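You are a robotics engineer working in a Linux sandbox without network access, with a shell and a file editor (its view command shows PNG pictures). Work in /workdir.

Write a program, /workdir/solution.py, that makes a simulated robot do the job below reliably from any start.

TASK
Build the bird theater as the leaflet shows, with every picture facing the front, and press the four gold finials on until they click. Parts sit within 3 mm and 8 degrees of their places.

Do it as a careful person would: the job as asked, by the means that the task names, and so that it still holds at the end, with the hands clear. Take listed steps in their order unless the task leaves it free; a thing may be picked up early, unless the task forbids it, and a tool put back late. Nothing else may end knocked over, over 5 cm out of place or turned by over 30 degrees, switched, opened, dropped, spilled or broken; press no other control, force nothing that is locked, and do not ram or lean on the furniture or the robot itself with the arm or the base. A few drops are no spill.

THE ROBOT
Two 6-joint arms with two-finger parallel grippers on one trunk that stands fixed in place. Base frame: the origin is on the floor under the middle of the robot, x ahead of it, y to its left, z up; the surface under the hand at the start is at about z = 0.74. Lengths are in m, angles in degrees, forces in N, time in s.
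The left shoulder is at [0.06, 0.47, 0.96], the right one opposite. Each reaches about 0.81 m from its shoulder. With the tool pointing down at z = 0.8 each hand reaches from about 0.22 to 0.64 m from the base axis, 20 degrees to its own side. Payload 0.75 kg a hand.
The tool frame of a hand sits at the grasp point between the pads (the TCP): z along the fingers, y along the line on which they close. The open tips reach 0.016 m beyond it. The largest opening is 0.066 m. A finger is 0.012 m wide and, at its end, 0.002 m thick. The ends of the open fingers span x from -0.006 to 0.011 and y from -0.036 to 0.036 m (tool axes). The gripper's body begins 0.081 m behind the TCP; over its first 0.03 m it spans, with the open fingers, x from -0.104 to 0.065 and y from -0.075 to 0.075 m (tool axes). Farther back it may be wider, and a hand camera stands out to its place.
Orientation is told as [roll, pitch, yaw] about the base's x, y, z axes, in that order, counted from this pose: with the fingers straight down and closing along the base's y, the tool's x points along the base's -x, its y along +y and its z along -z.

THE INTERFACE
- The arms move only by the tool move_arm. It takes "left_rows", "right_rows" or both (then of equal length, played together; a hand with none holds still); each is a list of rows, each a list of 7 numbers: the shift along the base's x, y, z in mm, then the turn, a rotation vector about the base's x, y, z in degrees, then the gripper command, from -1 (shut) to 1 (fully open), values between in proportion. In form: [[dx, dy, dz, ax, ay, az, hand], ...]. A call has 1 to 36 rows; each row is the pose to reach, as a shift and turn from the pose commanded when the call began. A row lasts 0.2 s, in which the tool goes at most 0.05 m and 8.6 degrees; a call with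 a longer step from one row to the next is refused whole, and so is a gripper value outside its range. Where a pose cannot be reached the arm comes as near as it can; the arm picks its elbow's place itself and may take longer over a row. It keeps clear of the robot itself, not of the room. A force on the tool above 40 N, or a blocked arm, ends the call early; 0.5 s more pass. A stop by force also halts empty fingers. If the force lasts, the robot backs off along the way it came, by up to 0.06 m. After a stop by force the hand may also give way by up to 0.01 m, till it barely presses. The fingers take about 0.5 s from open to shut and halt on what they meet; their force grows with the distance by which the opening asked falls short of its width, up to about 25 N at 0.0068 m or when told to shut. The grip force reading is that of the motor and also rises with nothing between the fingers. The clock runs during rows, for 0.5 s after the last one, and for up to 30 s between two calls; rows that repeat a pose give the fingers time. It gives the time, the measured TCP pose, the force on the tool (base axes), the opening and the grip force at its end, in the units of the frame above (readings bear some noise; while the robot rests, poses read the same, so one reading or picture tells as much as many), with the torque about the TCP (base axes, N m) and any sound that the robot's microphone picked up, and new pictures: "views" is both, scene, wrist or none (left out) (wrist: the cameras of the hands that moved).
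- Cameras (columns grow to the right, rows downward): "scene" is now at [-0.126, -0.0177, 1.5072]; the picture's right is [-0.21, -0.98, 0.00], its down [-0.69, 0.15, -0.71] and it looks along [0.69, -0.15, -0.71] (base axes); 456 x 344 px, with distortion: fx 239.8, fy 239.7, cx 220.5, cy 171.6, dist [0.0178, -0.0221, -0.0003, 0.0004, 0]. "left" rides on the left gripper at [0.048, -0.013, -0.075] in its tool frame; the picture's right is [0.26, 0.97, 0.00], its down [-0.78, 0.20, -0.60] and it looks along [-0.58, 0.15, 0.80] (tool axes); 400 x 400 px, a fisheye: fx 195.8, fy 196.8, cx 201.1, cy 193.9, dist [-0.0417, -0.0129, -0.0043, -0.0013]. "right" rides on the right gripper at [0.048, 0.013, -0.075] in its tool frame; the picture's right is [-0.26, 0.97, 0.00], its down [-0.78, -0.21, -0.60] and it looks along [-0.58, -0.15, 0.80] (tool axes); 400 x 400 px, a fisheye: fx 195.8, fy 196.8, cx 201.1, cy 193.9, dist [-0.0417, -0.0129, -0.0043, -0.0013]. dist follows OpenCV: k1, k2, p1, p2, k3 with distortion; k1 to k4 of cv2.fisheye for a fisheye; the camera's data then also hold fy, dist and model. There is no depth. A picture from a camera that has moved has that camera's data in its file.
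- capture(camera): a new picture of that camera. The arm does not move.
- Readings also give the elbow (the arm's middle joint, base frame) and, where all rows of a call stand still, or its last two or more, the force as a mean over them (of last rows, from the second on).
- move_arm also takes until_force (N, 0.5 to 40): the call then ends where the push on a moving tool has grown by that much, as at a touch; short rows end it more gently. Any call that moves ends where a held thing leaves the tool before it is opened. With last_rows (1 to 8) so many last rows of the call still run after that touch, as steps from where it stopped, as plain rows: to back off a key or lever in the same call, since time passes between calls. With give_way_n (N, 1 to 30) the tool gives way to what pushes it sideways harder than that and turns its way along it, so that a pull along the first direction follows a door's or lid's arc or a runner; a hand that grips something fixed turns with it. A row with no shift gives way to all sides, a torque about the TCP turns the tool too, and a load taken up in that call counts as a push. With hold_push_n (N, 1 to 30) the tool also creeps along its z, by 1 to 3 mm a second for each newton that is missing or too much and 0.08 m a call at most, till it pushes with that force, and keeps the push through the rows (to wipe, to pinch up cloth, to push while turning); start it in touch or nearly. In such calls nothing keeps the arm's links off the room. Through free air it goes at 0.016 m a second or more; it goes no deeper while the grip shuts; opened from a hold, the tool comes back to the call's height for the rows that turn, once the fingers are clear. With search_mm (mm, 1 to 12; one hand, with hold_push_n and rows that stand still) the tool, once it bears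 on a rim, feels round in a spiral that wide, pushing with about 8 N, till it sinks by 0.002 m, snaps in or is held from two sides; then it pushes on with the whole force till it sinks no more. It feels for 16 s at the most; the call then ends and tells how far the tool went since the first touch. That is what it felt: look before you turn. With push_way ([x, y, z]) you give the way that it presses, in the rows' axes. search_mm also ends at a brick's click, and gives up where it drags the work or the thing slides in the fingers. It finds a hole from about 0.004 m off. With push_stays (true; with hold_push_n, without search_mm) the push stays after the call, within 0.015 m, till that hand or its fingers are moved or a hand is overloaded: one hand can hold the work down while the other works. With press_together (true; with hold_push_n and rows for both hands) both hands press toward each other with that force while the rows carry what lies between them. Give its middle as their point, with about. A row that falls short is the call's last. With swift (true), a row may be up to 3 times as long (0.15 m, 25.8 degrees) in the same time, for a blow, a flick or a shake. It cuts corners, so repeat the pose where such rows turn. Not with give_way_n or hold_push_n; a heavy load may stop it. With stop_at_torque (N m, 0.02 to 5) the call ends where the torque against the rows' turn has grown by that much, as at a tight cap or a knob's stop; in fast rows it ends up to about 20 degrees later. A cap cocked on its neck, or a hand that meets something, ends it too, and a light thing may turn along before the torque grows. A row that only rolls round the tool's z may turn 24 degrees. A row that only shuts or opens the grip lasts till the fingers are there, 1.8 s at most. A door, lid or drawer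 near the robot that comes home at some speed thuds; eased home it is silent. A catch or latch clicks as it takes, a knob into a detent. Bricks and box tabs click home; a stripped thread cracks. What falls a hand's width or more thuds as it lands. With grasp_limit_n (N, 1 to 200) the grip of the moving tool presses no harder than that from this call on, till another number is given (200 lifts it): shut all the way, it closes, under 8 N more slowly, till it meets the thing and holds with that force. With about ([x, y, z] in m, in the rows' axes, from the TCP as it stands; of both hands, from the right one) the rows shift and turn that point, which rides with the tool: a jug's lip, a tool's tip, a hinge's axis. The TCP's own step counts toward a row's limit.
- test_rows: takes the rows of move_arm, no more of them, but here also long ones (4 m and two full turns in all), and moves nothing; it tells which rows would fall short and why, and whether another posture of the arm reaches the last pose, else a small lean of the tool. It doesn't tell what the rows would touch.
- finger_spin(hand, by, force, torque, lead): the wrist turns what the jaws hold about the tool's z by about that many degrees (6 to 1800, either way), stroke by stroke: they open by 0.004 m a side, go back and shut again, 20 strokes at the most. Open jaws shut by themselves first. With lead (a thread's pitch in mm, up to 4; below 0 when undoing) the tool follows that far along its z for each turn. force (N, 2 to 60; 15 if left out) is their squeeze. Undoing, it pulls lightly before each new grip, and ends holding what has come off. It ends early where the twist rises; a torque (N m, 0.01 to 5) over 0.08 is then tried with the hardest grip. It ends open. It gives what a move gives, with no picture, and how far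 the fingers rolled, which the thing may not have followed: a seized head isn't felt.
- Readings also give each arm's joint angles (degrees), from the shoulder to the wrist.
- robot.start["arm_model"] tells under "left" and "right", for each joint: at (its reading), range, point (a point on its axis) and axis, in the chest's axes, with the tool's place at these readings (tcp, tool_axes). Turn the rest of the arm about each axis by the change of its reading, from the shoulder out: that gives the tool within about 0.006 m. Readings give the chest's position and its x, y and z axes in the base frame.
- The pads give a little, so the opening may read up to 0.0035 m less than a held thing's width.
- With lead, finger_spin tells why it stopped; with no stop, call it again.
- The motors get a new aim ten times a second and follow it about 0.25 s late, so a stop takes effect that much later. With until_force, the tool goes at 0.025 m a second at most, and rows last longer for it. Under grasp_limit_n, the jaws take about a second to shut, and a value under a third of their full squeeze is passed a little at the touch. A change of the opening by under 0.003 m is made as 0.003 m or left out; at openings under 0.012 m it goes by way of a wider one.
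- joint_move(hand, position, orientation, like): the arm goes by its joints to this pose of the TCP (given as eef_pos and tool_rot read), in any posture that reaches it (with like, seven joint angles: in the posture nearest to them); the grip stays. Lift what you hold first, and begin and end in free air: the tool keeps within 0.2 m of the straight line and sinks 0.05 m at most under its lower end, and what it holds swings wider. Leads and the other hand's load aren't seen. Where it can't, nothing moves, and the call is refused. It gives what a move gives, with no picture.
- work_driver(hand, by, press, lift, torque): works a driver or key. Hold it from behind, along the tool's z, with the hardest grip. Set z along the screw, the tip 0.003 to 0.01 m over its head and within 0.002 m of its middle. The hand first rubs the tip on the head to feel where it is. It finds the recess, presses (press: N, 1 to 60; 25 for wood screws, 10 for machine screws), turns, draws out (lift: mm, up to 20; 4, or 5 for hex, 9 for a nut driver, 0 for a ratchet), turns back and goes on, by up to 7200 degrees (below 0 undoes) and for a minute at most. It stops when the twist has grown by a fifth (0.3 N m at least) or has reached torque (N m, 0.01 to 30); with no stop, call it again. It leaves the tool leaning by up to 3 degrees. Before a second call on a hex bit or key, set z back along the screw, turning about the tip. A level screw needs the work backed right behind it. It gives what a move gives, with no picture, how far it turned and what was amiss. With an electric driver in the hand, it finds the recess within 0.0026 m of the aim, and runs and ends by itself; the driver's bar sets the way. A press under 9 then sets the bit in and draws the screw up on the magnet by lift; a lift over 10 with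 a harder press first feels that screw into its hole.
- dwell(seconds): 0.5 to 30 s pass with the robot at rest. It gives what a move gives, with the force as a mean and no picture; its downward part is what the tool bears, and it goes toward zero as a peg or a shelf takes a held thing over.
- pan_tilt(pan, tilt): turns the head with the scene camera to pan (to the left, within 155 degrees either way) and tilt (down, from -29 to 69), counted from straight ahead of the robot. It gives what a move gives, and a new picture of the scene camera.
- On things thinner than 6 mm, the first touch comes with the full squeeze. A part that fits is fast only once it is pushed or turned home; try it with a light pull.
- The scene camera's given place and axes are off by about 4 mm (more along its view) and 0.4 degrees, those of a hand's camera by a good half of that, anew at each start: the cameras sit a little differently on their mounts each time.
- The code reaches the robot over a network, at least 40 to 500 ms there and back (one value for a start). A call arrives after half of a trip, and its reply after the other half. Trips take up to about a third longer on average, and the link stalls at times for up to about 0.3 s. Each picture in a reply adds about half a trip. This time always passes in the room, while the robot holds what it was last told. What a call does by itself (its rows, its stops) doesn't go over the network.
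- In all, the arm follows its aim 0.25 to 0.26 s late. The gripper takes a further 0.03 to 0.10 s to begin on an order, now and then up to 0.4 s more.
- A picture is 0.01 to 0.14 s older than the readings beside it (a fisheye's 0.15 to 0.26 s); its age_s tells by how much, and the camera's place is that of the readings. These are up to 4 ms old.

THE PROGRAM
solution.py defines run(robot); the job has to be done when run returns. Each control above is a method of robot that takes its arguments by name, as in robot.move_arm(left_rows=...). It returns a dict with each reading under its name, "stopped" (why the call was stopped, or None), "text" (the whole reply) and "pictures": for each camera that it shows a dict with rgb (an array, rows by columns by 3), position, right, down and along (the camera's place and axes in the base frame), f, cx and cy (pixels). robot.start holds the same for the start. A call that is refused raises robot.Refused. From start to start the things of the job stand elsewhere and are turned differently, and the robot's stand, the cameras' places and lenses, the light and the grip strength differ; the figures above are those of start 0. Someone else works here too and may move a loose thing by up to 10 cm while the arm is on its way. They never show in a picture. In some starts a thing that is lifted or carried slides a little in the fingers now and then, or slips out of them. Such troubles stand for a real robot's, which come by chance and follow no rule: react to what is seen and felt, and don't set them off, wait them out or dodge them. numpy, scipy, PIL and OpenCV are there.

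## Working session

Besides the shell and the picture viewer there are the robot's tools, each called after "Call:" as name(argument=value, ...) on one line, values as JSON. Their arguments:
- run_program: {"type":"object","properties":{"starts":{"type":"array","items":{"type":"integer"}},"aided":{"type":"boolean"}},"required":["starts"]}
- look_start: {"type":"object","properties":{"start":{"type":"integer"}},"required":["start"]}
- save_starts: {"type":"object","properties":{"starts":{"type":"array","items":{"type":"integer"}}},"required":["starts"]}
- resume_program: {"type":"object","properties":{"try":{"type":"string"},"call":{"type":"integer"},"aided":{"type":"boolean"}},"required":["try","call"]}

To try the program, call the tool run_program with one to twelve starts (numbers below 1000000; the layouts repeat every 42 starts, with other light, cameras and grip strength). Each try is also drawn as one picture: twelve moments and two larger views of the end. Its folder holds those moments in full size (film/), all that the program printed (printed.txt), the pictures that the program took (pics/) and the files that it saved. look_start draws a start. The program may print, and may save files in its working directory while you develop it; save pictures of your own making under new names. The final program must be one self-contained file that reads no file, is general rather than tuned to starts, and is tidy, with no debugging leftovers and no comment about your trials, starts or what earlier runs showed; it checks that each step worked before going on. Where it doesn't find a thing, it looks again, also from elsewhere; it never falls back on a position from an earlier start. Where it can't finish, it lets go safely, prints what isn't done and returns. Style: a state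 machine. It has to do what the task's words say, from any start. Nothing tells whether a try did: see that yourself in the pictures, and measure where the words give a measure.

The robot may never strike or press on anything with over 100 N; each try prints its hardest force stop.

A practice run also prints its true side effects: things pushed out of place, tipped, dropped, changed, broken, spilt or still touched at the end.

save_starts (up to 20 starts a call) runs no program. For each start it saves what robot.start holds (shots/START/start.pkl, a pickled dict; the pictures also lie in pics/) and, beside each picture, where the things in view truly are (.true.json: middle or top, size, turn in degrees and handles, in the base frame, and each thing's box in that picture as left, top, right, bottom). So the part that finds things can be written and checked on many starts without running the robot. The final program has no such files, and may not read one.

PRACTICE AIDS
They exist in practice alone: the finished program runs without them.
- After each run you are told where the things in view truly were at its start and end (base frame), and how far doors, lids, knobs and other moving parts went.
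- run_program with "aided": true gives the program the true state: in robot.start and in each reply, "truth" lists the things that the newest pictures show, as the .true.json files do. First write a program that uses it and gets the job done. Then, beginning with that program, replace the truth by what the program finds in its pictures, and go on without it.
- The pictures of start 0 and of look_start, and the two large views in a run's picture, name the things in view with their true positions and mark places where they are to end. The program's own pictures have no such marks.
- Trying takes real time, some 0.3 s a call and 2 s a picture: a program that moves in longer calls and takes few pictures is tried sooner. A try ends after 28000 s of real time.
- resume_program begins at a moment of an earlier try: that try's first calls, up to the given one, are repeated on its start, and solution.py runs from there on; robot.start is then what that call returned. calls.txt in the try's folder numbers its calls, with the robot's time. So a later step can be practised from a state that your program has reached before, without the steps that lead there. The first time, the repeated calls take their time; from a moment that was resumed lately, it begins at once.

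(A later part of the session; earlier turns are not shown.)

```bash
cd /workdir/dev; cat src/50_arm.py src/55_jobs.py
```

```text
# ---------------------------------------------------------------------------------------------
# The arms
# ---------------------------------------------------------------------------------------------
class Trouble(Exception):
    """A step did not go as it should."""


WIDE_OPEN = 66


def hand_at(point, yaw, tilt=0.0):
    """The tool's pose with its fingertips at a point, leaning toward the yaw's side, camera behind."""
    return shift(*point) @ turn(Z, yaw) @ turn(Y, 180 - tilt) @ shift(*-FINGERTIP)


def camera_pose(picture):
    u, _, vt = np.linalg.svd(np.stack([picture['right'], picture['down'], picture['along']], 1))
    return pose(u @ vt, np.array(picture['position']) * 1000)


class Servo:
    """Knows how far past a joint's goal the aim has to lie to get it through friction and sag."""
    STRAY = np.array([0.1, 0.12, 0.14, 0.12, 0.14, 0.15]) * DEG
    SCATTER = np.array([0.06, 0.07, 0.08, 0.08, 0.08, 0.1]) * DEG
    STIFFNESS = np.array([100, 330, 520, 55, 220, 15])

    def __init__(self, q):
        self.belief = Belief()
        self.aim = shift(z=8) @ forward(q)[0]
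        self.aim_error = Unknown(self.belief, np.zeros(6), spread((2, 2, 4), 1))
        self.sag = Unknown(self.belief, np.array([0, -0.16, -0.12, -0.6, -0.3, 0]) * DEG,
                           np.array([0.01, 0.04, 0.05, 0.3, 0.3, 0.01]) * DEG)
        self.friction = Unknown(self.belief, np.ones(6), np.array([0.4, 0.15, 0.2, 0.4, 0.4, 0.4]))
        self.stray = Unknown(self.belief, np.zeros(6), self.STRAY)

    def bearing(self, q, newtons):
        """The aim at which the tool, standing on something, pushes straight down with that force."""
        give = -newtons / 1000 * tool_jacobian(*forward(q)[:2])[2] / self.STIFFNESS
        return q + give + self.lead(q, np.clip(give / (0.3 * DEG), -1, 1))

    @staticmethod
    def band(load):
        return np.array([0.16, 0.45 + 0.09 * abs(load[1]), 0.47, 0.17, 0.22, 0.17]) * DEG

    def lead(self, q, way):
        """Aim minus angle for joints that move (way +-1) or are to stay (way 0)."""
        load = forward(q)[2]
        return self.sag.value * load + self.stray.value + way * self.friction.value * self.band(load)

    def learn(self, aimed, way, q, travel):
        """Takes in where the joints came to rest after a free move."""
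        self.stray.fade(np.exp(-travel / (25 * DEG) - 0.02), self.STRAY)
        T, twists, load = forward(q)
        by_aim = np.linalg.solve(tool_jacobian(T, twists) + 1e-3 * np.eye(6),
                                 np.block([[np.eye(3), np.zeros((3, 3))], [np.zeros((3, 3)), T[:3, :3]]]))
        slopes = np.hstack([-by_aim, np.diag(load), np.diag(way * self.band(load)), np.eye(6)])
        misses = aimed - q - self.lead(q, way)
        self.belief.measure(slopes, misses, self.SCATTER / np.maximum(np.abs(way) ** 4, 0.01))
        error, self.aim_error.value = self.aim_error.value, np.zeros(6)
        self.aim = shift(*error[:3]) @ self.aim @ exp(np.r_[0, 0, 0, error[3:]])

    def lose_aim(self, q):
        """After a stop the robot aims at about where it stands."""
        self.aim = forward(q)[0]
        self.aim_error.reset(np.zeros(6), spread(6, 1.2))


class Arm:
    """One arm: its readings, its estimated errors, its camera and the rows that take it somewhere."""
    PLAY = np.array([0.035, 0.035, 0.04, 0.06, 0.06, 0.06]) * DEG

    def __init__(self, belief, side, start):
        self.belief, self.side, self.sign = belief, side, 1 if side == 'left' else -1
        self.base = Body(belief, 'shoulder', None, SHOULDER[side], spread(3, 0.3))
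        self.offsets = Unknown(belief, np.zeros(6), np.array([1, 1, 1, 2.5, 2.5, 3]) * DEG)
        self.flex = Unknown(belief, np.zeros(6), np.array([0.001, 0.03, 0.05, 0.6, 0.6, 0.001]) * DEG)
        self.play = Unknown(belief, np.zeros(6), self.PLAY)
        self.q = None
        self.read(start)
        picture = start['pictures'][side]
        mount = inv(SHOULDER[side] @ forward(self.q)[0]) @ camera_pose(picture)
        self.camera, self.lens = Body(belief, 'camera', self, mount, spread(2.3, 0.2)), Lens(picture)
        self.servo, self.grip, self.held = Servo(self.q), WIDE_OPEN, None

    def read(self, reply):
        """Takes the joint angles from a reply, refined by the tool pose in it."""
        q = np.delete(reply[self.side + '_joint angles'], 2) * JOINT_SIGNS[self.side] * DEG
        told = pose(Rotation.from_euler('xyz', reply[self.side + '_tool_rot'], degrees=True).as_matrix(),
                    np.array(reply[self.side + '_eef_pos']) * 1000) @ turn(Y, 180)
        T, twists, _ = forward(q)
        weights = 1 / spread(0.1, 0.05)
        rows = np.vstack([tool_jacobian(T, twists) * weights[:, None], np.eye(6) / (0.04 * DEG)])
        misses = np.r_[difference(SHOULDER[self.side] @ T, told) * weights, np.zeros(6)]
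        q = q + np.linalg.lstsq(rows, misses, rcond=None)[0]
        self.travel = 0 if self.q is None else np.abs(q - self.q).max()
        self.play.fade(np.exp(-self.travel / (4 * DEG) - 0.03), self.PLAY)
        self.q, self.opening, self.push = q, reply[self.side + '_opening'] * 1000, norm(reply[self.side + '_ft_force'])

    def error(self, q):
        """True minus read joint angles."""
        return self.offsets.value + self.play.value + self.flex.value * forward(q)[2]

    def pose_at(self, q):
        return self.base.pose @ forward(q + self.error(q))[0]

    @property
    def pose(self):
        return self.pose_at(self.q)

    def locate(self):
        base, slopes = self.base.locate()
        T, twists, load = forward(self.q + self.error(self.q))
        slopes[:, self.offsets.span] = slopes[:, self.play.span] = twists = adjoint(base) @ twists
        slopes[:, self.flex.span] = twists * load
        return base @ T, slopes

    def joints_for(self, T, near=None):
        """The readings at which the tool truly has this pose, or None."""
        near = np.array([0, 0, 1.5, 0, 1.5, 0]) if near is None else near
        q = inverse(inv(self.base.pose) @ T, near)
        if q is None:
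            return None
        q = q - self.error(q)
        return q if (q > JOINT_RANGE[0]).all() and (q < JOINT_RANGE[1]).all() else None

    def line(self, goal, pace, start=None):
        """Joint angles, row by row, along the straight line to a pose. pace: mm a row."""
        q = self.q if start is None else start
        begin = self.pose_at(q)
        change = difference(begin, goal)
        path = []
        for part in eased(max(norm(change[:3]) / pace, norm(change[3:]) / DEG / min(5.5, pace / 3))):
            q = self.joints_for(displaced(begin, part * change), q)
            if q is None:
                raise Trouble('the %s arm cannot reach there' % self.side)
            path.append(q)
        return path

    def swing(self, goal, pace, start=None):
        """Joint angles, row by row, for turning all joints evenly to a pose."""
        start, end = self.q if start is None else start, self.joints_for(goal)
        if end is None:
            raise Trouble('the %s arm cannot reach there' % self.side)
        poses = [forward(start + part * (end - start))[0] for part in np.linspace(0, 1, 9)]
        steps = np.array([difference(a, b) for a, b in zip(poses, poses[1:])])
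        rows = 8 * max(norm(steps[:, :3], axis=1).max() / pace, norm(steps[:, 3:], axis=1).max() / (6.5 * DEG))
        return [start + part * (end - start) for part in eased(rows)]

    def trim(self, goal, point, weights):
        """Joint angles that bring a point of the tool nearer to its goal. Since a joint never stops
        just where it should, only those are moved that gain more than they scatter."""
        T, twists, _ = forward(self.q + self.error(self.q))
        twists, T = adjoint(self.base.pose) @ twists, self.base.pose @ T
        miss = difference(T @ shift(*point), goal @ shift(*point)) * weights
        slopes = tool_jacobian(T @ shift(*point), twists) * weights[:, None]
        options = []
        for chosen in itertools.product((0, 1), repeat=6):
            some = slopes * chosen
            step = np.linalg.solve(some.T @ some + np.eye(6), some.T @ miss)
            options.append((norm(some @ step - miss) ** 2 + ((some * Servo.SCATTER) ** 2).sum(), step))
        return self.q + min(options, key=lambda option: option[0])[1]

    def rows(self, path, hold):
        """Aims for a path: first the slack is taken up, and last, unless they are to hold against a
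        load, the joints are relieved so that they do not creep on. Also gives the way of each joint."""
        steps = np.diff([self.q] + path, axis=0)
        ways, way = [], np.zeros(6)
        for step in steps:
            way = np.clip(way + step / (0.02 * DEG), -1, 1)
            ways.append(way)
        goals = [(self.q, ways[0])] + list(zip(path, ways)) + [(path[-1], way)] * 2 + [(path[-1], way * hold)]
        return [q + self.servo.lead(q, w) for q, w in goals], way

    def finger_poses(self, T, opening):
        return [(s, T @ shift(y=s * max(opening, 0) / 2)) for s in (1, -1)]

    def things(self, T=None):
        """The solids of the hand."""
        T = self.pose if T is None else T
        return [(PALM + [CAMERA_HOUSING], T)] + [(FINGER[s], at) for s, at in self.finger_poses(T, self.opening)]

    def points(self, T, opening):
        """Points all over the hand."""
        return np.vstack([apply(T, PALM_POINTS)] + [apply(at, FINGER_POINTS * [1, s, 1])
                                                    for s, at in self.finger_poses(T, opening)])

    def find_fingers(self, rgb):
        """Learns from the fingers' outline how the camera sits on the hand."""
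        points, tangents = [], []
        for s, at in self.finger_poses(np.eye(4), self.opening):
            corners = apply(at, FINGER_OUTLINE * [1, s, 1])
            for a, b, parts in zip(corners, corners[1:], (10, 4, 12)):
                points += [a + part * (b - a) for part in (np.arange(parts) + 1) / (parts + 1)]
                tangents += [s * (b - a)] * parts
        grey, mount = cv2.GaussianBlur(rgb.mean(2), (0, 0), 0.7), self.camera.local.value
        for reach in (16, 10, 6, 3):
            seen = apply(inv(mount), points)
            pixels = self.lens.project(seen)
            normals = (self.lens.project(seen + 1e-3 * np.array(tangents) @ mount[:3, :3]) - pixels)[:, ::-1] * [-1, 1]
            normals /= norm(normals, axis=1, keepdims=True)
            steps = np.arange(-reach - 3, reach + 3.1, 0.5)
            shades = sample(grey, along(pixels, normals, steps))
            rise = shades[:, 2:] - shades[:, :-2]
            score = rise[:, 4:-4] * (shades[:, :-10] < 85)
            each, k = np.arange(len(points)), score.argmax(1) + 4
            shifts = steps[k + 1] + 0.5 * summit(rise[each, k - 1], rise[each, k], rise[each, k + 1])
            slopes, step = -self.lens.slope(seen, normals), np.zeros(6)
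            prior = np.diag(spread(2.3, 0.2) ** -2.0)
            for width in (reach, reach / 3, 0.7, 0.5):
                weights = (score.max(1) > 14) / (1 + ((shifts - slopes @ step) / width) ** 2) ** 2
                step = np.linalg.solve(slopes.T * weights @ slopes / 0.25 + prior,
                                       slopes.T * weights @ shifts / 0.25 - prior @ log(inv(self.camera.local.value) @ mount))
            shifts += slopes @ log(inv(self.camera.local.value) @ mount)
            mount = mount @ exp(step)
        if weights.sum() < 0.4 * len(points):
            return False
        by_state = np.zeros((len(points), len(self.belief.cov)))
        by_state[:, self.camera.local.span] = slopes
        self.belief.measure(by_state, shifts, 0.6 / np.sqrt(weights + 1e-6))
        return True


def eased(rows):
    """Fractions of a way, one for each row, with a gentle start and end."""
    count = max(1, int(np.ceil(rows)))
    speeds = np.r_[0.5, np.ones(count - 1), 0.5] if count > 1 else np.ones(1)
    return np.cumsum(speeds) / speeds.sum()


class Rig:
    """The robot and what it has seen: moves the arms, takes pictures and keeps the belief up to date."""

    def __init__(self, robot):
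        self.robot, self.belief = robot, Belief()
        self.left, self.right = self.arms = [Arm(self.belief, side, robot.start) for side in ('left', 'right')]
        self.head = Body(self.belief, 'head', None, np.eye(4), spread(5, 0.5))
        self.head_lens = Lens(robot.start['pictures']['scene'])
        self.bodies, self.views, self.heard = {}, [], ''

    def add(self, name, carrier, local, sigma):
        self.bodies[name] = Body(self.belief, name, carrier, local, sigma)
        return self.bodies[name]

    def send(self, aims, **options):
        """Plays joint aims, given for each arm that is to move."""
        count, rows = max(map(len, aims.values())), {}
        for arm, path in aims.items():
            poses = [forward(q)[0] for q in path + path[-1:] * (count - len(path))]
            rows[arm.side + '_rows'] = [(difference(arm.servo.aim, T) / spread(1, 1)).tolist() + [arm.grip / 33 - 1]
                                        for T in poses]
            arm.servo.aim = poses[-1]
        reply = self.robot.move_arm(**rows, **options)
        self.heard += reply.get('heard', '')
        for arm in self.arms:
            arm.read(reply)
        cut_short = [arm for arm in aims if reply['stopped'] or arm.side + ' hand out of reach' in reply['text']]
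        for arm in cut_short:
            arm.servo.lose_aim(arm.q)
        if cut_short:
            raise Trouble(reply['stopped'] or 'an arm fell short')

    def move(self, paths, free=True, hold=False):
        """Follows a joint path with each arm. free: nothing but the arm's own friction is in the way."""
        for first in range(0, max(map(len, paths.values())), 32):
            plans = {arm: arm.rows(path[first:first + 32], hold) for arm, path in paths.items() if path[first:]}
            self.send({arm: aims for arm, (aims, _) in plans.items()})
            for arm, (aims, way) in plans.items():
                if free:
                    arm.servo.learn(aims[-2], way, arm.q, arm.travel)

    def set_grip(self, openings):
        """Opens or shuts the fingers while the arms stand still."""
        for arm, opening in openings.items():
            arm.grip = opening
        self.send({arm: [arm.q + arm.servo.lead(arm.q, 0)] * 4 for arm in openings})

    def settle(self, arm, goal, point=FINGERTIP, within=0.5, weights=1 / spread((1, 1, 1.5), 0.8), tries=6):
        """Corrects the arm in free air until a point of the tool is at its goal. Gives the last miss."""
        for _ in range(tries):
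            miss = norm(difference(arm.pose @ shift(*point), goal @ shift(*point)) * weights)
            q = arm.trim(goal, point, weights)
            if miss < within or np.abs(q - arm.q).max() < 1e-9:
                break
            self.move({arm: [q]})
        return norm(difference(arm.pose @ shift(*point), goal @ shift(*point)) * weights)

    def picture(self, arm):
        return self.robot.capture(camera=arm.side)['pictures'][arm.side]['rgb'].astype(np.float32)

    def observe(self, lens, rgb, camera):
        """Fits the belief to a picture, and keeps the picture for searching."""
        hands = [thing for arm in self.arms for thing in arm.things()]
        report = self.belief.observe(lens, rgb, camera, [body for body in self.bodies.values() if not body.lost], hands)
        to_board = inv(self.bodies['board'].pose)
        self.views.append(View(lens, rgb, to_board @ camera.pose, [(solids, to_board @ T) for solids, T in hands]))
        return report

    def look(self, arm):
        return self.observe(arm.lens, self.picture(arm), arm.camera)

    def search(self, name):
        to_board = inv(self.bodies['board'].pose)
        return Search(self.views, {other: to_board @ body.pose for other, body in self.bodies.items()
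                                   if other != name and not body.lost}, name)


# ---------------------------------------------------------------------------------------------
# How each part is held and where it goes
# ---------------------------------------------------------------------------------------------
Grasp = namedtuple('Grasp', 'tool width opening cost')     # tool: the tool's pose in the part's frame
Step = namedtuple('Step', 'name goal entry')               # entry: the height over its goal at which it engages
Plan = namedtuple('Plan', 'cost board arm grasp')
RISKY = 20                                                 # the cost of a pose that leaves no margin


def grasps(point, yaws, tilts, width, opening, depth=0.0, cost=0.0):
    return [Grasp(hand_at(point, yaw, tilt) @ shift(z=depth), width, opening, cost + min(abs(tilt) / 40, 1.2) ** 2)
            for yaw in yaws for tilt in tilts]


END_TO_END = [grasp._replace(tool=shift(z=FINIAL_LENGTH / 2) @ turn(X, 90) @ grasp.tool)
              for grasp in grasps((0, 0, 0), (0, 180), [0], FINIAL_LENGTH, 33, depth=2, cost=1.5)]
GRASPS = {
    'robin': grasps((0, 0, 42), (90, -90), (0, 15, 30), 3, 20),
    'flower': grasps((0, 0, 38), (90, -90), (0, 15, 30), 3, 20),
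    'fern': grasps((0, 0, 33), (90, -90), (0, 15, 30), 3, 20),
    'roof': grasps((0, 0, 8), [90], (0, 15, 30), 17, 42) + grasps((0, 0, 8), [0], (0, 15, 30), 44, 64, cost=0.5),
    **dict.fromkeys(WALLS, grasps((0, 1, 66), (0, 180), (0, 15, -15, 30, -30), 16, 38)),
    **dict.fromkeys(GROOVES, grasps((0, 0, 75.5), (90, -90), (0, 15, 25, 35), 2, 24)),
    **dict.fromkeys(FINIALS, grasps((0, 0, 9), [0], range(-135, 136, 15), 16.5, 30, depth=2.5) + END_TO_END)}

ALIKE = {**dict.fromkeys(GRASPS, [np.eye(4)]), 'roof': [np.eye(4), turn(Z, 180)],
         **dict.fromkeys(FINIALS, [turn(Z, yaw) for yaw in range(0, 360, 15)])}

LEAFLET = ([Step(name, shift(*SLOTS[name], SEAT), FLOOR_TOP - SEAT) for name in ('flower', 'fern', 'robin')]
           + [Step(name, goal, POST_TOP - FLOOR_TOP) for name, goal in WALLS.items()]
           + [Step(name, shift(x, 0, FLOOR_TOP), WALL_TOP - FLOOR_TOP) for name, x in GROOVES.items()]
           + [Step('roof', shift(z=WALL_TOP), POST_TOP - WALL_TOP)]
           + [Step(name, shift(a * POST_X, b * POST_Y, ROOF_TOP), POST_TOP - ROOF_TOP)
              for name, (a, b) in zip(FINIALS, CORNERS)])
```

```bash
cd /workdir/dev; cat src/60_skills.py
```

```text
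# ---------------------------------------------------------------------------------------------
# Moving about the board
# ---------------------------------------------------------------------------------------------
CRUISE_HEIGHT = BOARD_TOP + POST_TOP + 25
FINE = 1 / spread((1, 1, 3), 1.5)
TABLE_AND_STAND = [box((200, 1200), both(900), (700, BOARD_TOP - 10), TABLE), box((-300, 215), both(700), (700, 836), BLACK)]
BEHIND_BOARD = [Solid([(x + 0.35 * z, y, z) for x in (185, 400) for y in both(300) for z in (-10, 300)], TABLE)]


def gap(points, things, limit=15.0):
    """The least distance, up to a limit, between points and things."""
    low, high = points.min(0), points.max(0)
    for solids, T in things:
        middles = apply(T, [solid.middle for solid in solids])
        outside = norm(middles - np.clip(middles, low, high), axis=1)
        near = [solid for solid, far in zip(solids, outside) if far < solid.radius + limit]
        local = apply(inv(T), points) if near else None
        for solid in near:
            close = local[(np.abs(local - solid.middle) < solid.half + limit).all(1)]
            limit = min(limit, solid.distance(close).min(initial=limit))
    return limit


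def crowding(distance):
    return np.inf if distance < 0 else RISKY * (distance < 2) + max(0, 8 - distance) / 6


class Worker(Rig):
    """Ways of moving about the board and of taking, aligning and releasing parts."""

    def __init__(self, robot):
        super().__init__(robot)
        self.board = self.floor = self.home = None
        self.considered = {}

    def other(self, arm):
        return self.left if arm is self.right else self.right

    def outline(self, arm, T):
        """Points all over a hand and what it holds."""
        points = arm.points(T, max(arm.opening, arm.grip))
        if arm.held:
            points = np.vstack([points, apply(T @ arm.held.local.value, SKINS[arm.held.name][0])])
        return points

    def things(self, *spared):
        """What stands on the board."""
        return [(SOLIDS[name], body.pose) for name, body in self.bodies.items()
                if body not in spared and not body.lost and not isinstance(body.carrier, Arm)]

    def room(self):
        return [(TABLE_AND_STAND, np.eye(4)), (BEHIND_BOARD, self.home)]

    def aloft(self, arm, T):
        return shift(z=max(0, CRUISE_HEIGHT - self.outline(arm, T)[:, 2].min())) @ T

    def route(self, arm, goal):
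        """Up, across above everything on the board, and down to the goal."""
        path = arm.line(self.aloft(arm, arm.pose), 20)
        for q in arm.swing(self.aloft(arm, goal), 28 if arm.held else 38, path[-1]):
            raised = arm.joints_for(self.aloft(arm, arm.pose_at(q)), q)
            path.append(q if raised is None else raised)
        return path + arm.line(goal, 20, path[-1])

    def hands_meet(self, paths):
        count = max(map(len, paths.values()))
        for row in list(range(0, count, 2)) + [count]:
            left, right = [arm.pose_at(paths[arm][:row + 1][-1]) if arm in paths else arm.pose for arm in self.arms]
            if gap(self.outline(self.left, left), self.right.things(right), 25) < 25:
                return True
        return False

    def travel(self, goals):
        """Takes arms to their goals; if the hands would meet on the way, they step aside first."""
        paths = {arm: self.route(arm, goal) for arm, goal in goals.items()}
        if self.hands_meet(paths):
            for arm in self.arms:
                if not arm.held and (arm not in goals or len(goals) == 2):
                    self.move({arm: self.route(arm, self.aside(arm))})
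            paths = {arm: self.route(arm, goal) for arm, goal in goals.items()}
        self.move(paths)

    @staticmethod
    def aside(arm):
        return hand_at((340, arm.sign * 430, 1000), 0)

    def go(self, arm, goal, pace=12, **options):
        self.move({arm: arm.line(goal, pace)}, **options)

    def strain(self, arm, T, rise=0.0):
        """How awkward a pose, and the way up from it, is for an arm."""
        q, top = arm.joints_for(T), arm.joints_for(shift(z=rise) @ T)
        if q is None or top is None:
            return np.inf
        q = np.array([q, top]) / DEG
        elbow, wrist = q[:, 2].min(), q[:, 4].min()
        near_limits = elbow < 33 or wrist < 15 or (np.abs(q[:, 3:]) > (100, 117, 160)).any()
        return RISKY * near_limits + (max(0, 70 - elbow) / 25) ** 2 + (max(0, 35 - wrist) / 20) ** 2 + (q[0, 5] / 250) ** 2

    def watch(self, arm, busy):
        """A pose from which a hand's camera sees the theater, clear of where the other hand will be."""
        others = [thing for T in busy for thing in self.other(arm).things(T)]
        for x, y, z, yaw, tilt in ((-150, 50, 95, 15, 50), (-160, 100, 135, 30, 45), (-120, 190, 160, 55, 40)):
            T = self.board.pose @ hand_at((x, arm.sign * y, z), -arm.sign * yaw, tilt)
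            points = arm.points(T, WIDE_OPEN)
            if self.strain(arm, T, 50) < RISKY and gap(points, self.things() + self.room()) > 10 and gap(points, others, 30) >= 30:
                return T
        return self.aside(arm)

    def peer(self, point, height, turned):
        """An arm and a pose of it from which its camera sees a point of the board from close by."""
        options = []
        for arm, tilt, rise in itertools.product(self.arms, (0, 15, 30), (0, 30, 80)):
            dx, dy, _ = point - arm.base.pose[:3, 3]
            T = hand_at(point + Z * (height + rise), np.arctan2(dy, dx) / DEG + turned, tilt)
            cost = self.strain(arm, T, 80) + rise / 20 + tilt / 30
            if cost < 6:
                options.append((cost + crowding(gap(arm.points(T, WIDE_OPEN), self.things() + self.room()) - 6), arm, T))
        cost, arm, T = min(options, key=lambda option: option[0], default=(np.inf, None, None))
        return (arm, T) if cost < RISKY else (None, None)

    # --- the board ---
    def station(self, arm):
        """Where the board should lie for an arm to work on the theater."""
        x = self.home[0, 3]
        x = min(x, max(400, x - (70 if x < 510 else 135)))
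        return shift(x, 45 if arm is self.left else -110 - 1.1 * max(0, x - 400), BOARD_TOP)

    def handle(self, arm, goal):
        """Where a hand best takes the board: at the cutouts' rack or at a card stand."""
        if arm is self.right:
            options = [Grasp(hand_at((RACK[0], RACK[1] + y, 4), 90), 26, 44, abs(y) / 100) for y in (0, -60, 60, -30, 30)]
        else:
            options = [Grasp(hand_at((*STANDS[k], 8), -90), 18, 38, cost) for cost, k in enumerate((3, 4, 1, 2))]
        held = [self.bodies[name] for name in (*SLOTS, *GROOVES) if name in self.bodies]
        costs = [grasp.cost + self.strain(arm, self.board.pose @ grasp.tool, 130) + self.strain(arm, goal @ grasp.tool, 130)
                 + crowding(gap(arm.points(self.board.pose @ grasp.tool, grasp.opening), self.things(*held)))
                 for grasp in options]
        if min(costs) == np.inf:
            raise Trouble('the board cannot be taken hold of')
        return options[np.argmin(costs)]

    def slide_board(self, goal):
        """Slides the board over the table with both hands. Pushed away, its front is raised a little,
        since its feet may hang over the table's edge."""
        handles = {arm: self.handle(arm, goal) for arm in self.arms}
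        for arm, handle in handles.items():
            arm.grip = handle.opening
        self.travel({arm: self.board.pose @ shift(z=100) @ handle.tool for arm, handle in handles.items()})
        for height in (25, 0):
            for arm in self.arms:
                self.look(arm)
            self.move({arm: arm.line(self.board.pose @ shift(z=height) @ handle.tool, 15) for arm, handle in handles.items()})
        self.set_grip(dict.fromkeys(self.arms, 0))
        try:
            if any(abs(arm.opening - handle.width + 1) > 4 for arm, handle in handles.items()):
                raise Trouble('the board is not in both hands')
            self.drag(goal, 10 if goal[0, 3] > self.board.pose[0, 3] + 30 else 0)
        finally:
            self.set_grip({arm: handle.opening for arm, handle in handles.items()})
            self.move({arm: arm.line(shift(z=100) @ arm.pose, 15) for arm in self.arms})
        for arm in self.arms:
            self.look(arm)

    def drag(self, goal, lift):
        start = self.board.pose
        start = shift(*start[:3, 3]) @ turn(Z, heading(start))
        held = {arm: inv(start) @ arm.pose for arm in self.arms}
        change = difference(start, goal) * [1, 1, 0, 0, 0, 1]
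        up = [shift(z=z) for z in np.linspace(0, lift, 4)]
        way = [T @ start for T in up] + [up[-1] @ displaced(start, part * change) for part in eased(norm(change[:2]) / 6)]
        way += [T @ displaced(start, change) for T in up[::-1]]
        paths = {arm: [arm.joints_for(T @ held[arm], arm.q) for T in way] for arm in self.arms}
        if any(q is None for path in paths.values() for q in path):
            raise Trouble('the board cannot be taken that far')
        try:
            self.move(paths, free=False)
        finally:
            now, then = [np.array([T[:2, 3] for T in poses]) for poses in ([arm.pose for arm in held], held.values())]
            turned = turn(Z, (np.arctan2(*(now[0] - now[1])[::-1]) - np.arctan2(*(then[0] - then[1])[::-1])) / DEG)
            self.board.place(None, shift(*(now.mean(0) - turned[:2, :2] @ then.mean(0)), BOARD_TOP) @ turned,
                             spread((4, 4, 1), (0.1, 0.5, 0.8)))
            for name in self.bodies:
                self.unsettle(name, 2)

    def unsettle(self, name, amount=1.0):
        """Allows for what a jolt does to a thing."""
        body = self.bodies[name]
        if name == 'board' or isinstance(body.carrier, Arm):
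            return
        if name in SLOTS or name in GROOVES:
            body.local.loosen(amount * spread((0.2, 0.3, 0.05), (0.1, 0.8, 0.3)))
        elif name == 'floor' or body.carrier is self.floor:
            body.local.loosen(amount * spread((0.15, 0.15, 0.02), (0.03, 0.03, 0.1)))
        else:
            body.local.loosen(amount * spread((1, 1, 0.05), (0.05, 0.05, 1)), level_frame(name, body.local.value))

    # --- the parts ---
    def options(self, arm, name, T, grasp, opening, board):
        """The cost and the turn of the best of a part's like poses for a grasp, were the board at a given place."""
        key = arm.side, name, opening, np.hstack([T, grasp.tool, board]).tobytes()
        if key not in self.considered:
            best = np.inf, None
            moved, rise = board @ inv(self.board.pose), CRUISE_HEIGHT - T[2, 3]
            costs = [self.strain(arm, moved @ T @ alike @ grasp.tool, rise) for alike in ALIKE[name]]
            for k in np.argsort(costs):
                tool = T @ ALIKE[name][k] @ grasp.tool
                cost = costs[k] + (costs[k] < best[0] and self.hindrance(name, tool, opening))
                if cost < best[0]:
                    cost += crowding(gap(arm.points(moved @ tool, opening), self.room()) - 3)
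                best = min(best, (cost, ALIKE[name][k]), key=lambda option: option[0])
            self.considered[key] = best
        return self.considered[key]

    def hindrance(self, name, tool, opening):
        """How much the other things are in the way of a hand."""
        key = name, opening, tool.round(1).tobytes()
        if key not in self.considered:
            self.considered[key] = crowding(gap(self.left.points(tool, opening), self.things(self.bodies[name])))
        return self.considered[key]

    def plan(self, name, start, goal, limit):
        """The cheapest way to take a part from one pose to another. It has no arm if none costs less than the limit."""
        here, best = self.board.pose, Plan(limit, None, None, None)
        boards = [(None, 0)] + [(T, 1.5) for T in map(self.station, self.arms) if norm(difference(here, T)[:2]) > 25]
        for (slide, toll), arm, grasp in itertools.product(boards, self.arms, GRASPS[name]):
            board, cost, turns = here if slide is None else slide, toll + grasp.cost, {}
            ends = [('start', start, grasp.opening), ('goal', goal, grasp.width + 12)]
            for end, T, opening in ends if np.allclose(start, self.bodies[name].pose) else ends[::-1]:
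                if cost < best.cost:
                    more, turns[end] = self.options(arm, name, T, grasp, opening, board)
                    cost += more
            if cost < best.cost:
                best = Plan(cost, slide, arm, grasp._replace(tool=turns['start'] @ grasp.tool))
        return best

    def free_places(self, name):
        """Places on the board, near a part and with room around them, the best first."""
        part, board = self.bodies[name], self.board.pose
        things = [(SOLIDS['board'][1:], board)] + self.things(part, self.board)
        arm = self.left if (inv(board) @ part.pose)[1, 3] > 0 else self.right
        places = [board @ shift(x, arm.sign * y) for x in range(-80, 101, 20) for y in range(130, 331, 20)]
        radius = norm(SKINS[name][0] - MIDDLES[name], axis=1).max()
        costs = [self.strain(arm, T @ hand_at((0, 0, 0), 0), 100) + norm(difference(T, part.pose)[:2]) / 200
                 - gap(apply(T, [(0, 0, 6)]), things, radius + 60) / 15 for T in places]
        return [places[k] for k in np.argsort(costs)]

    def loosen_hold(self, arm, amount):
        """Allows for a part's sliding and turning between the fingertips."""
        arm.held.local.loosen(amount * spread((1, 0.1, 1), (0.4, 1.6, 0.3)), inv(arm.held.local.value) @ shift(*FINGERTIP))

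    def take(self, arm, part, grasp):
        """Shuts the fingers on a part."""
        self.set_grip({arm: 0})
        if not self.holds(arm, grasp.width):
            raise Trouble('the %s is not between the fingers' % part.name)
        off = log(inv(arm.pose) @ part.pose @ grasp.tool) * [1, 0, 1, 0, 1, 0]
        part.place(arm, exp(off) @ inv(grasp.tool), spread(0.2, 0.6))
        arm.held = part
        self.loosen_hold(arm, 0.8)

    def guide(self, arm, goal, offsets, **options):
        """Leads the held part through places counted from its goal. Gives its height over the goal."""
        path = [arm.joints_for(goal @ shift(*offset) @ inv(arm.held.local.value), arm.q) for offset in offsets]
        if any(q is None for q in path):
            raise Trouble('the %s arm cannot reach there' % arm.side)
        self.move({arm: path}, free=False, **options)
        return (inv(goal) @ arm.held.pose)[2, 3]

    def lower(self, arm, goal, height, pace, **options):
        now = (inv(goal) @ arm.held.pose)[2, 3]
        return self.guide(arm, goal, [(0, 0, now + part * (height - now)) for part in eased(abs(height - now) / pace)], **options)

    def wiggle(self, arm, goal, height, size):
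        """Rubs the held part lightly to and fro, so that it finds its way in."""
        u = np.linspace(0, 1, 32)[1:]
        swell = np.minimum(1, np.minimum(4 * u, 8 * (1 - u)))
        offsets = zip(size * swell * np.sin(8 * np.pi * u), 0.8 * size * np.sin(2 * np.pi * u), height + 0 * u)
        return self.guide(arm, goal, offsets, hold=True)

    def slide_home(self, arm, goal, height):
        """Lowers an engaged part until it stops. Gives the height at which it seems to be then."""
        while True:
            aim = max(height - 16, -2)
            height = self.lower(arm, goal, aim, 4, hold=True)
            if height > max(aim, 0) + 3:
                stuck = self.wiggle(arm, goal, height - 2.5, 2.5)
                height = self.lower(arm, goal, stuck - 7, 1.5, hold=True)
                if height > stuck - 3.5:
                    break
            elif aim == -2:
                break
        self.move({arm: [arm.q]}, free=False)
        return height

    def bear_down(self, arm, most):
        """Pushes straight down, harder and harder, until something clicks or the push reads that many newtons."""
        q, newtons = arm.q, 4
        while arm.push < most and newtons < 1.4 * most and not self.clicked():
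            newtons += 4
            self.send({arm: [arm.servo.bearing(q, newtons - 2)] + [arm.servo.bearing(q, newtons)] * 2})
        self.send({arm: [arm.servo.bearing(arm.q, part * newtons) for part in np.linspace(1, 0, 5)]})

    def clicked(self):
        return 'snap' in self.heard or 'click' in self.heard

    def holds(self, arm, width):
        return width - max(1.6, 0.2 * width) < arm.opening < width + 1.5

    def let_go(self, arm, opening):
        """Opens the fingers and draws them straight up."""
        part, arm.held = arm.held, None
        part.place(self.board, inv(self.board.pose) @ part.pose, spread(1, 1.5))
        self.set_grip({arm: opening})
        self.go(arm, shift(z=45) @ arm.pose, 9)
```

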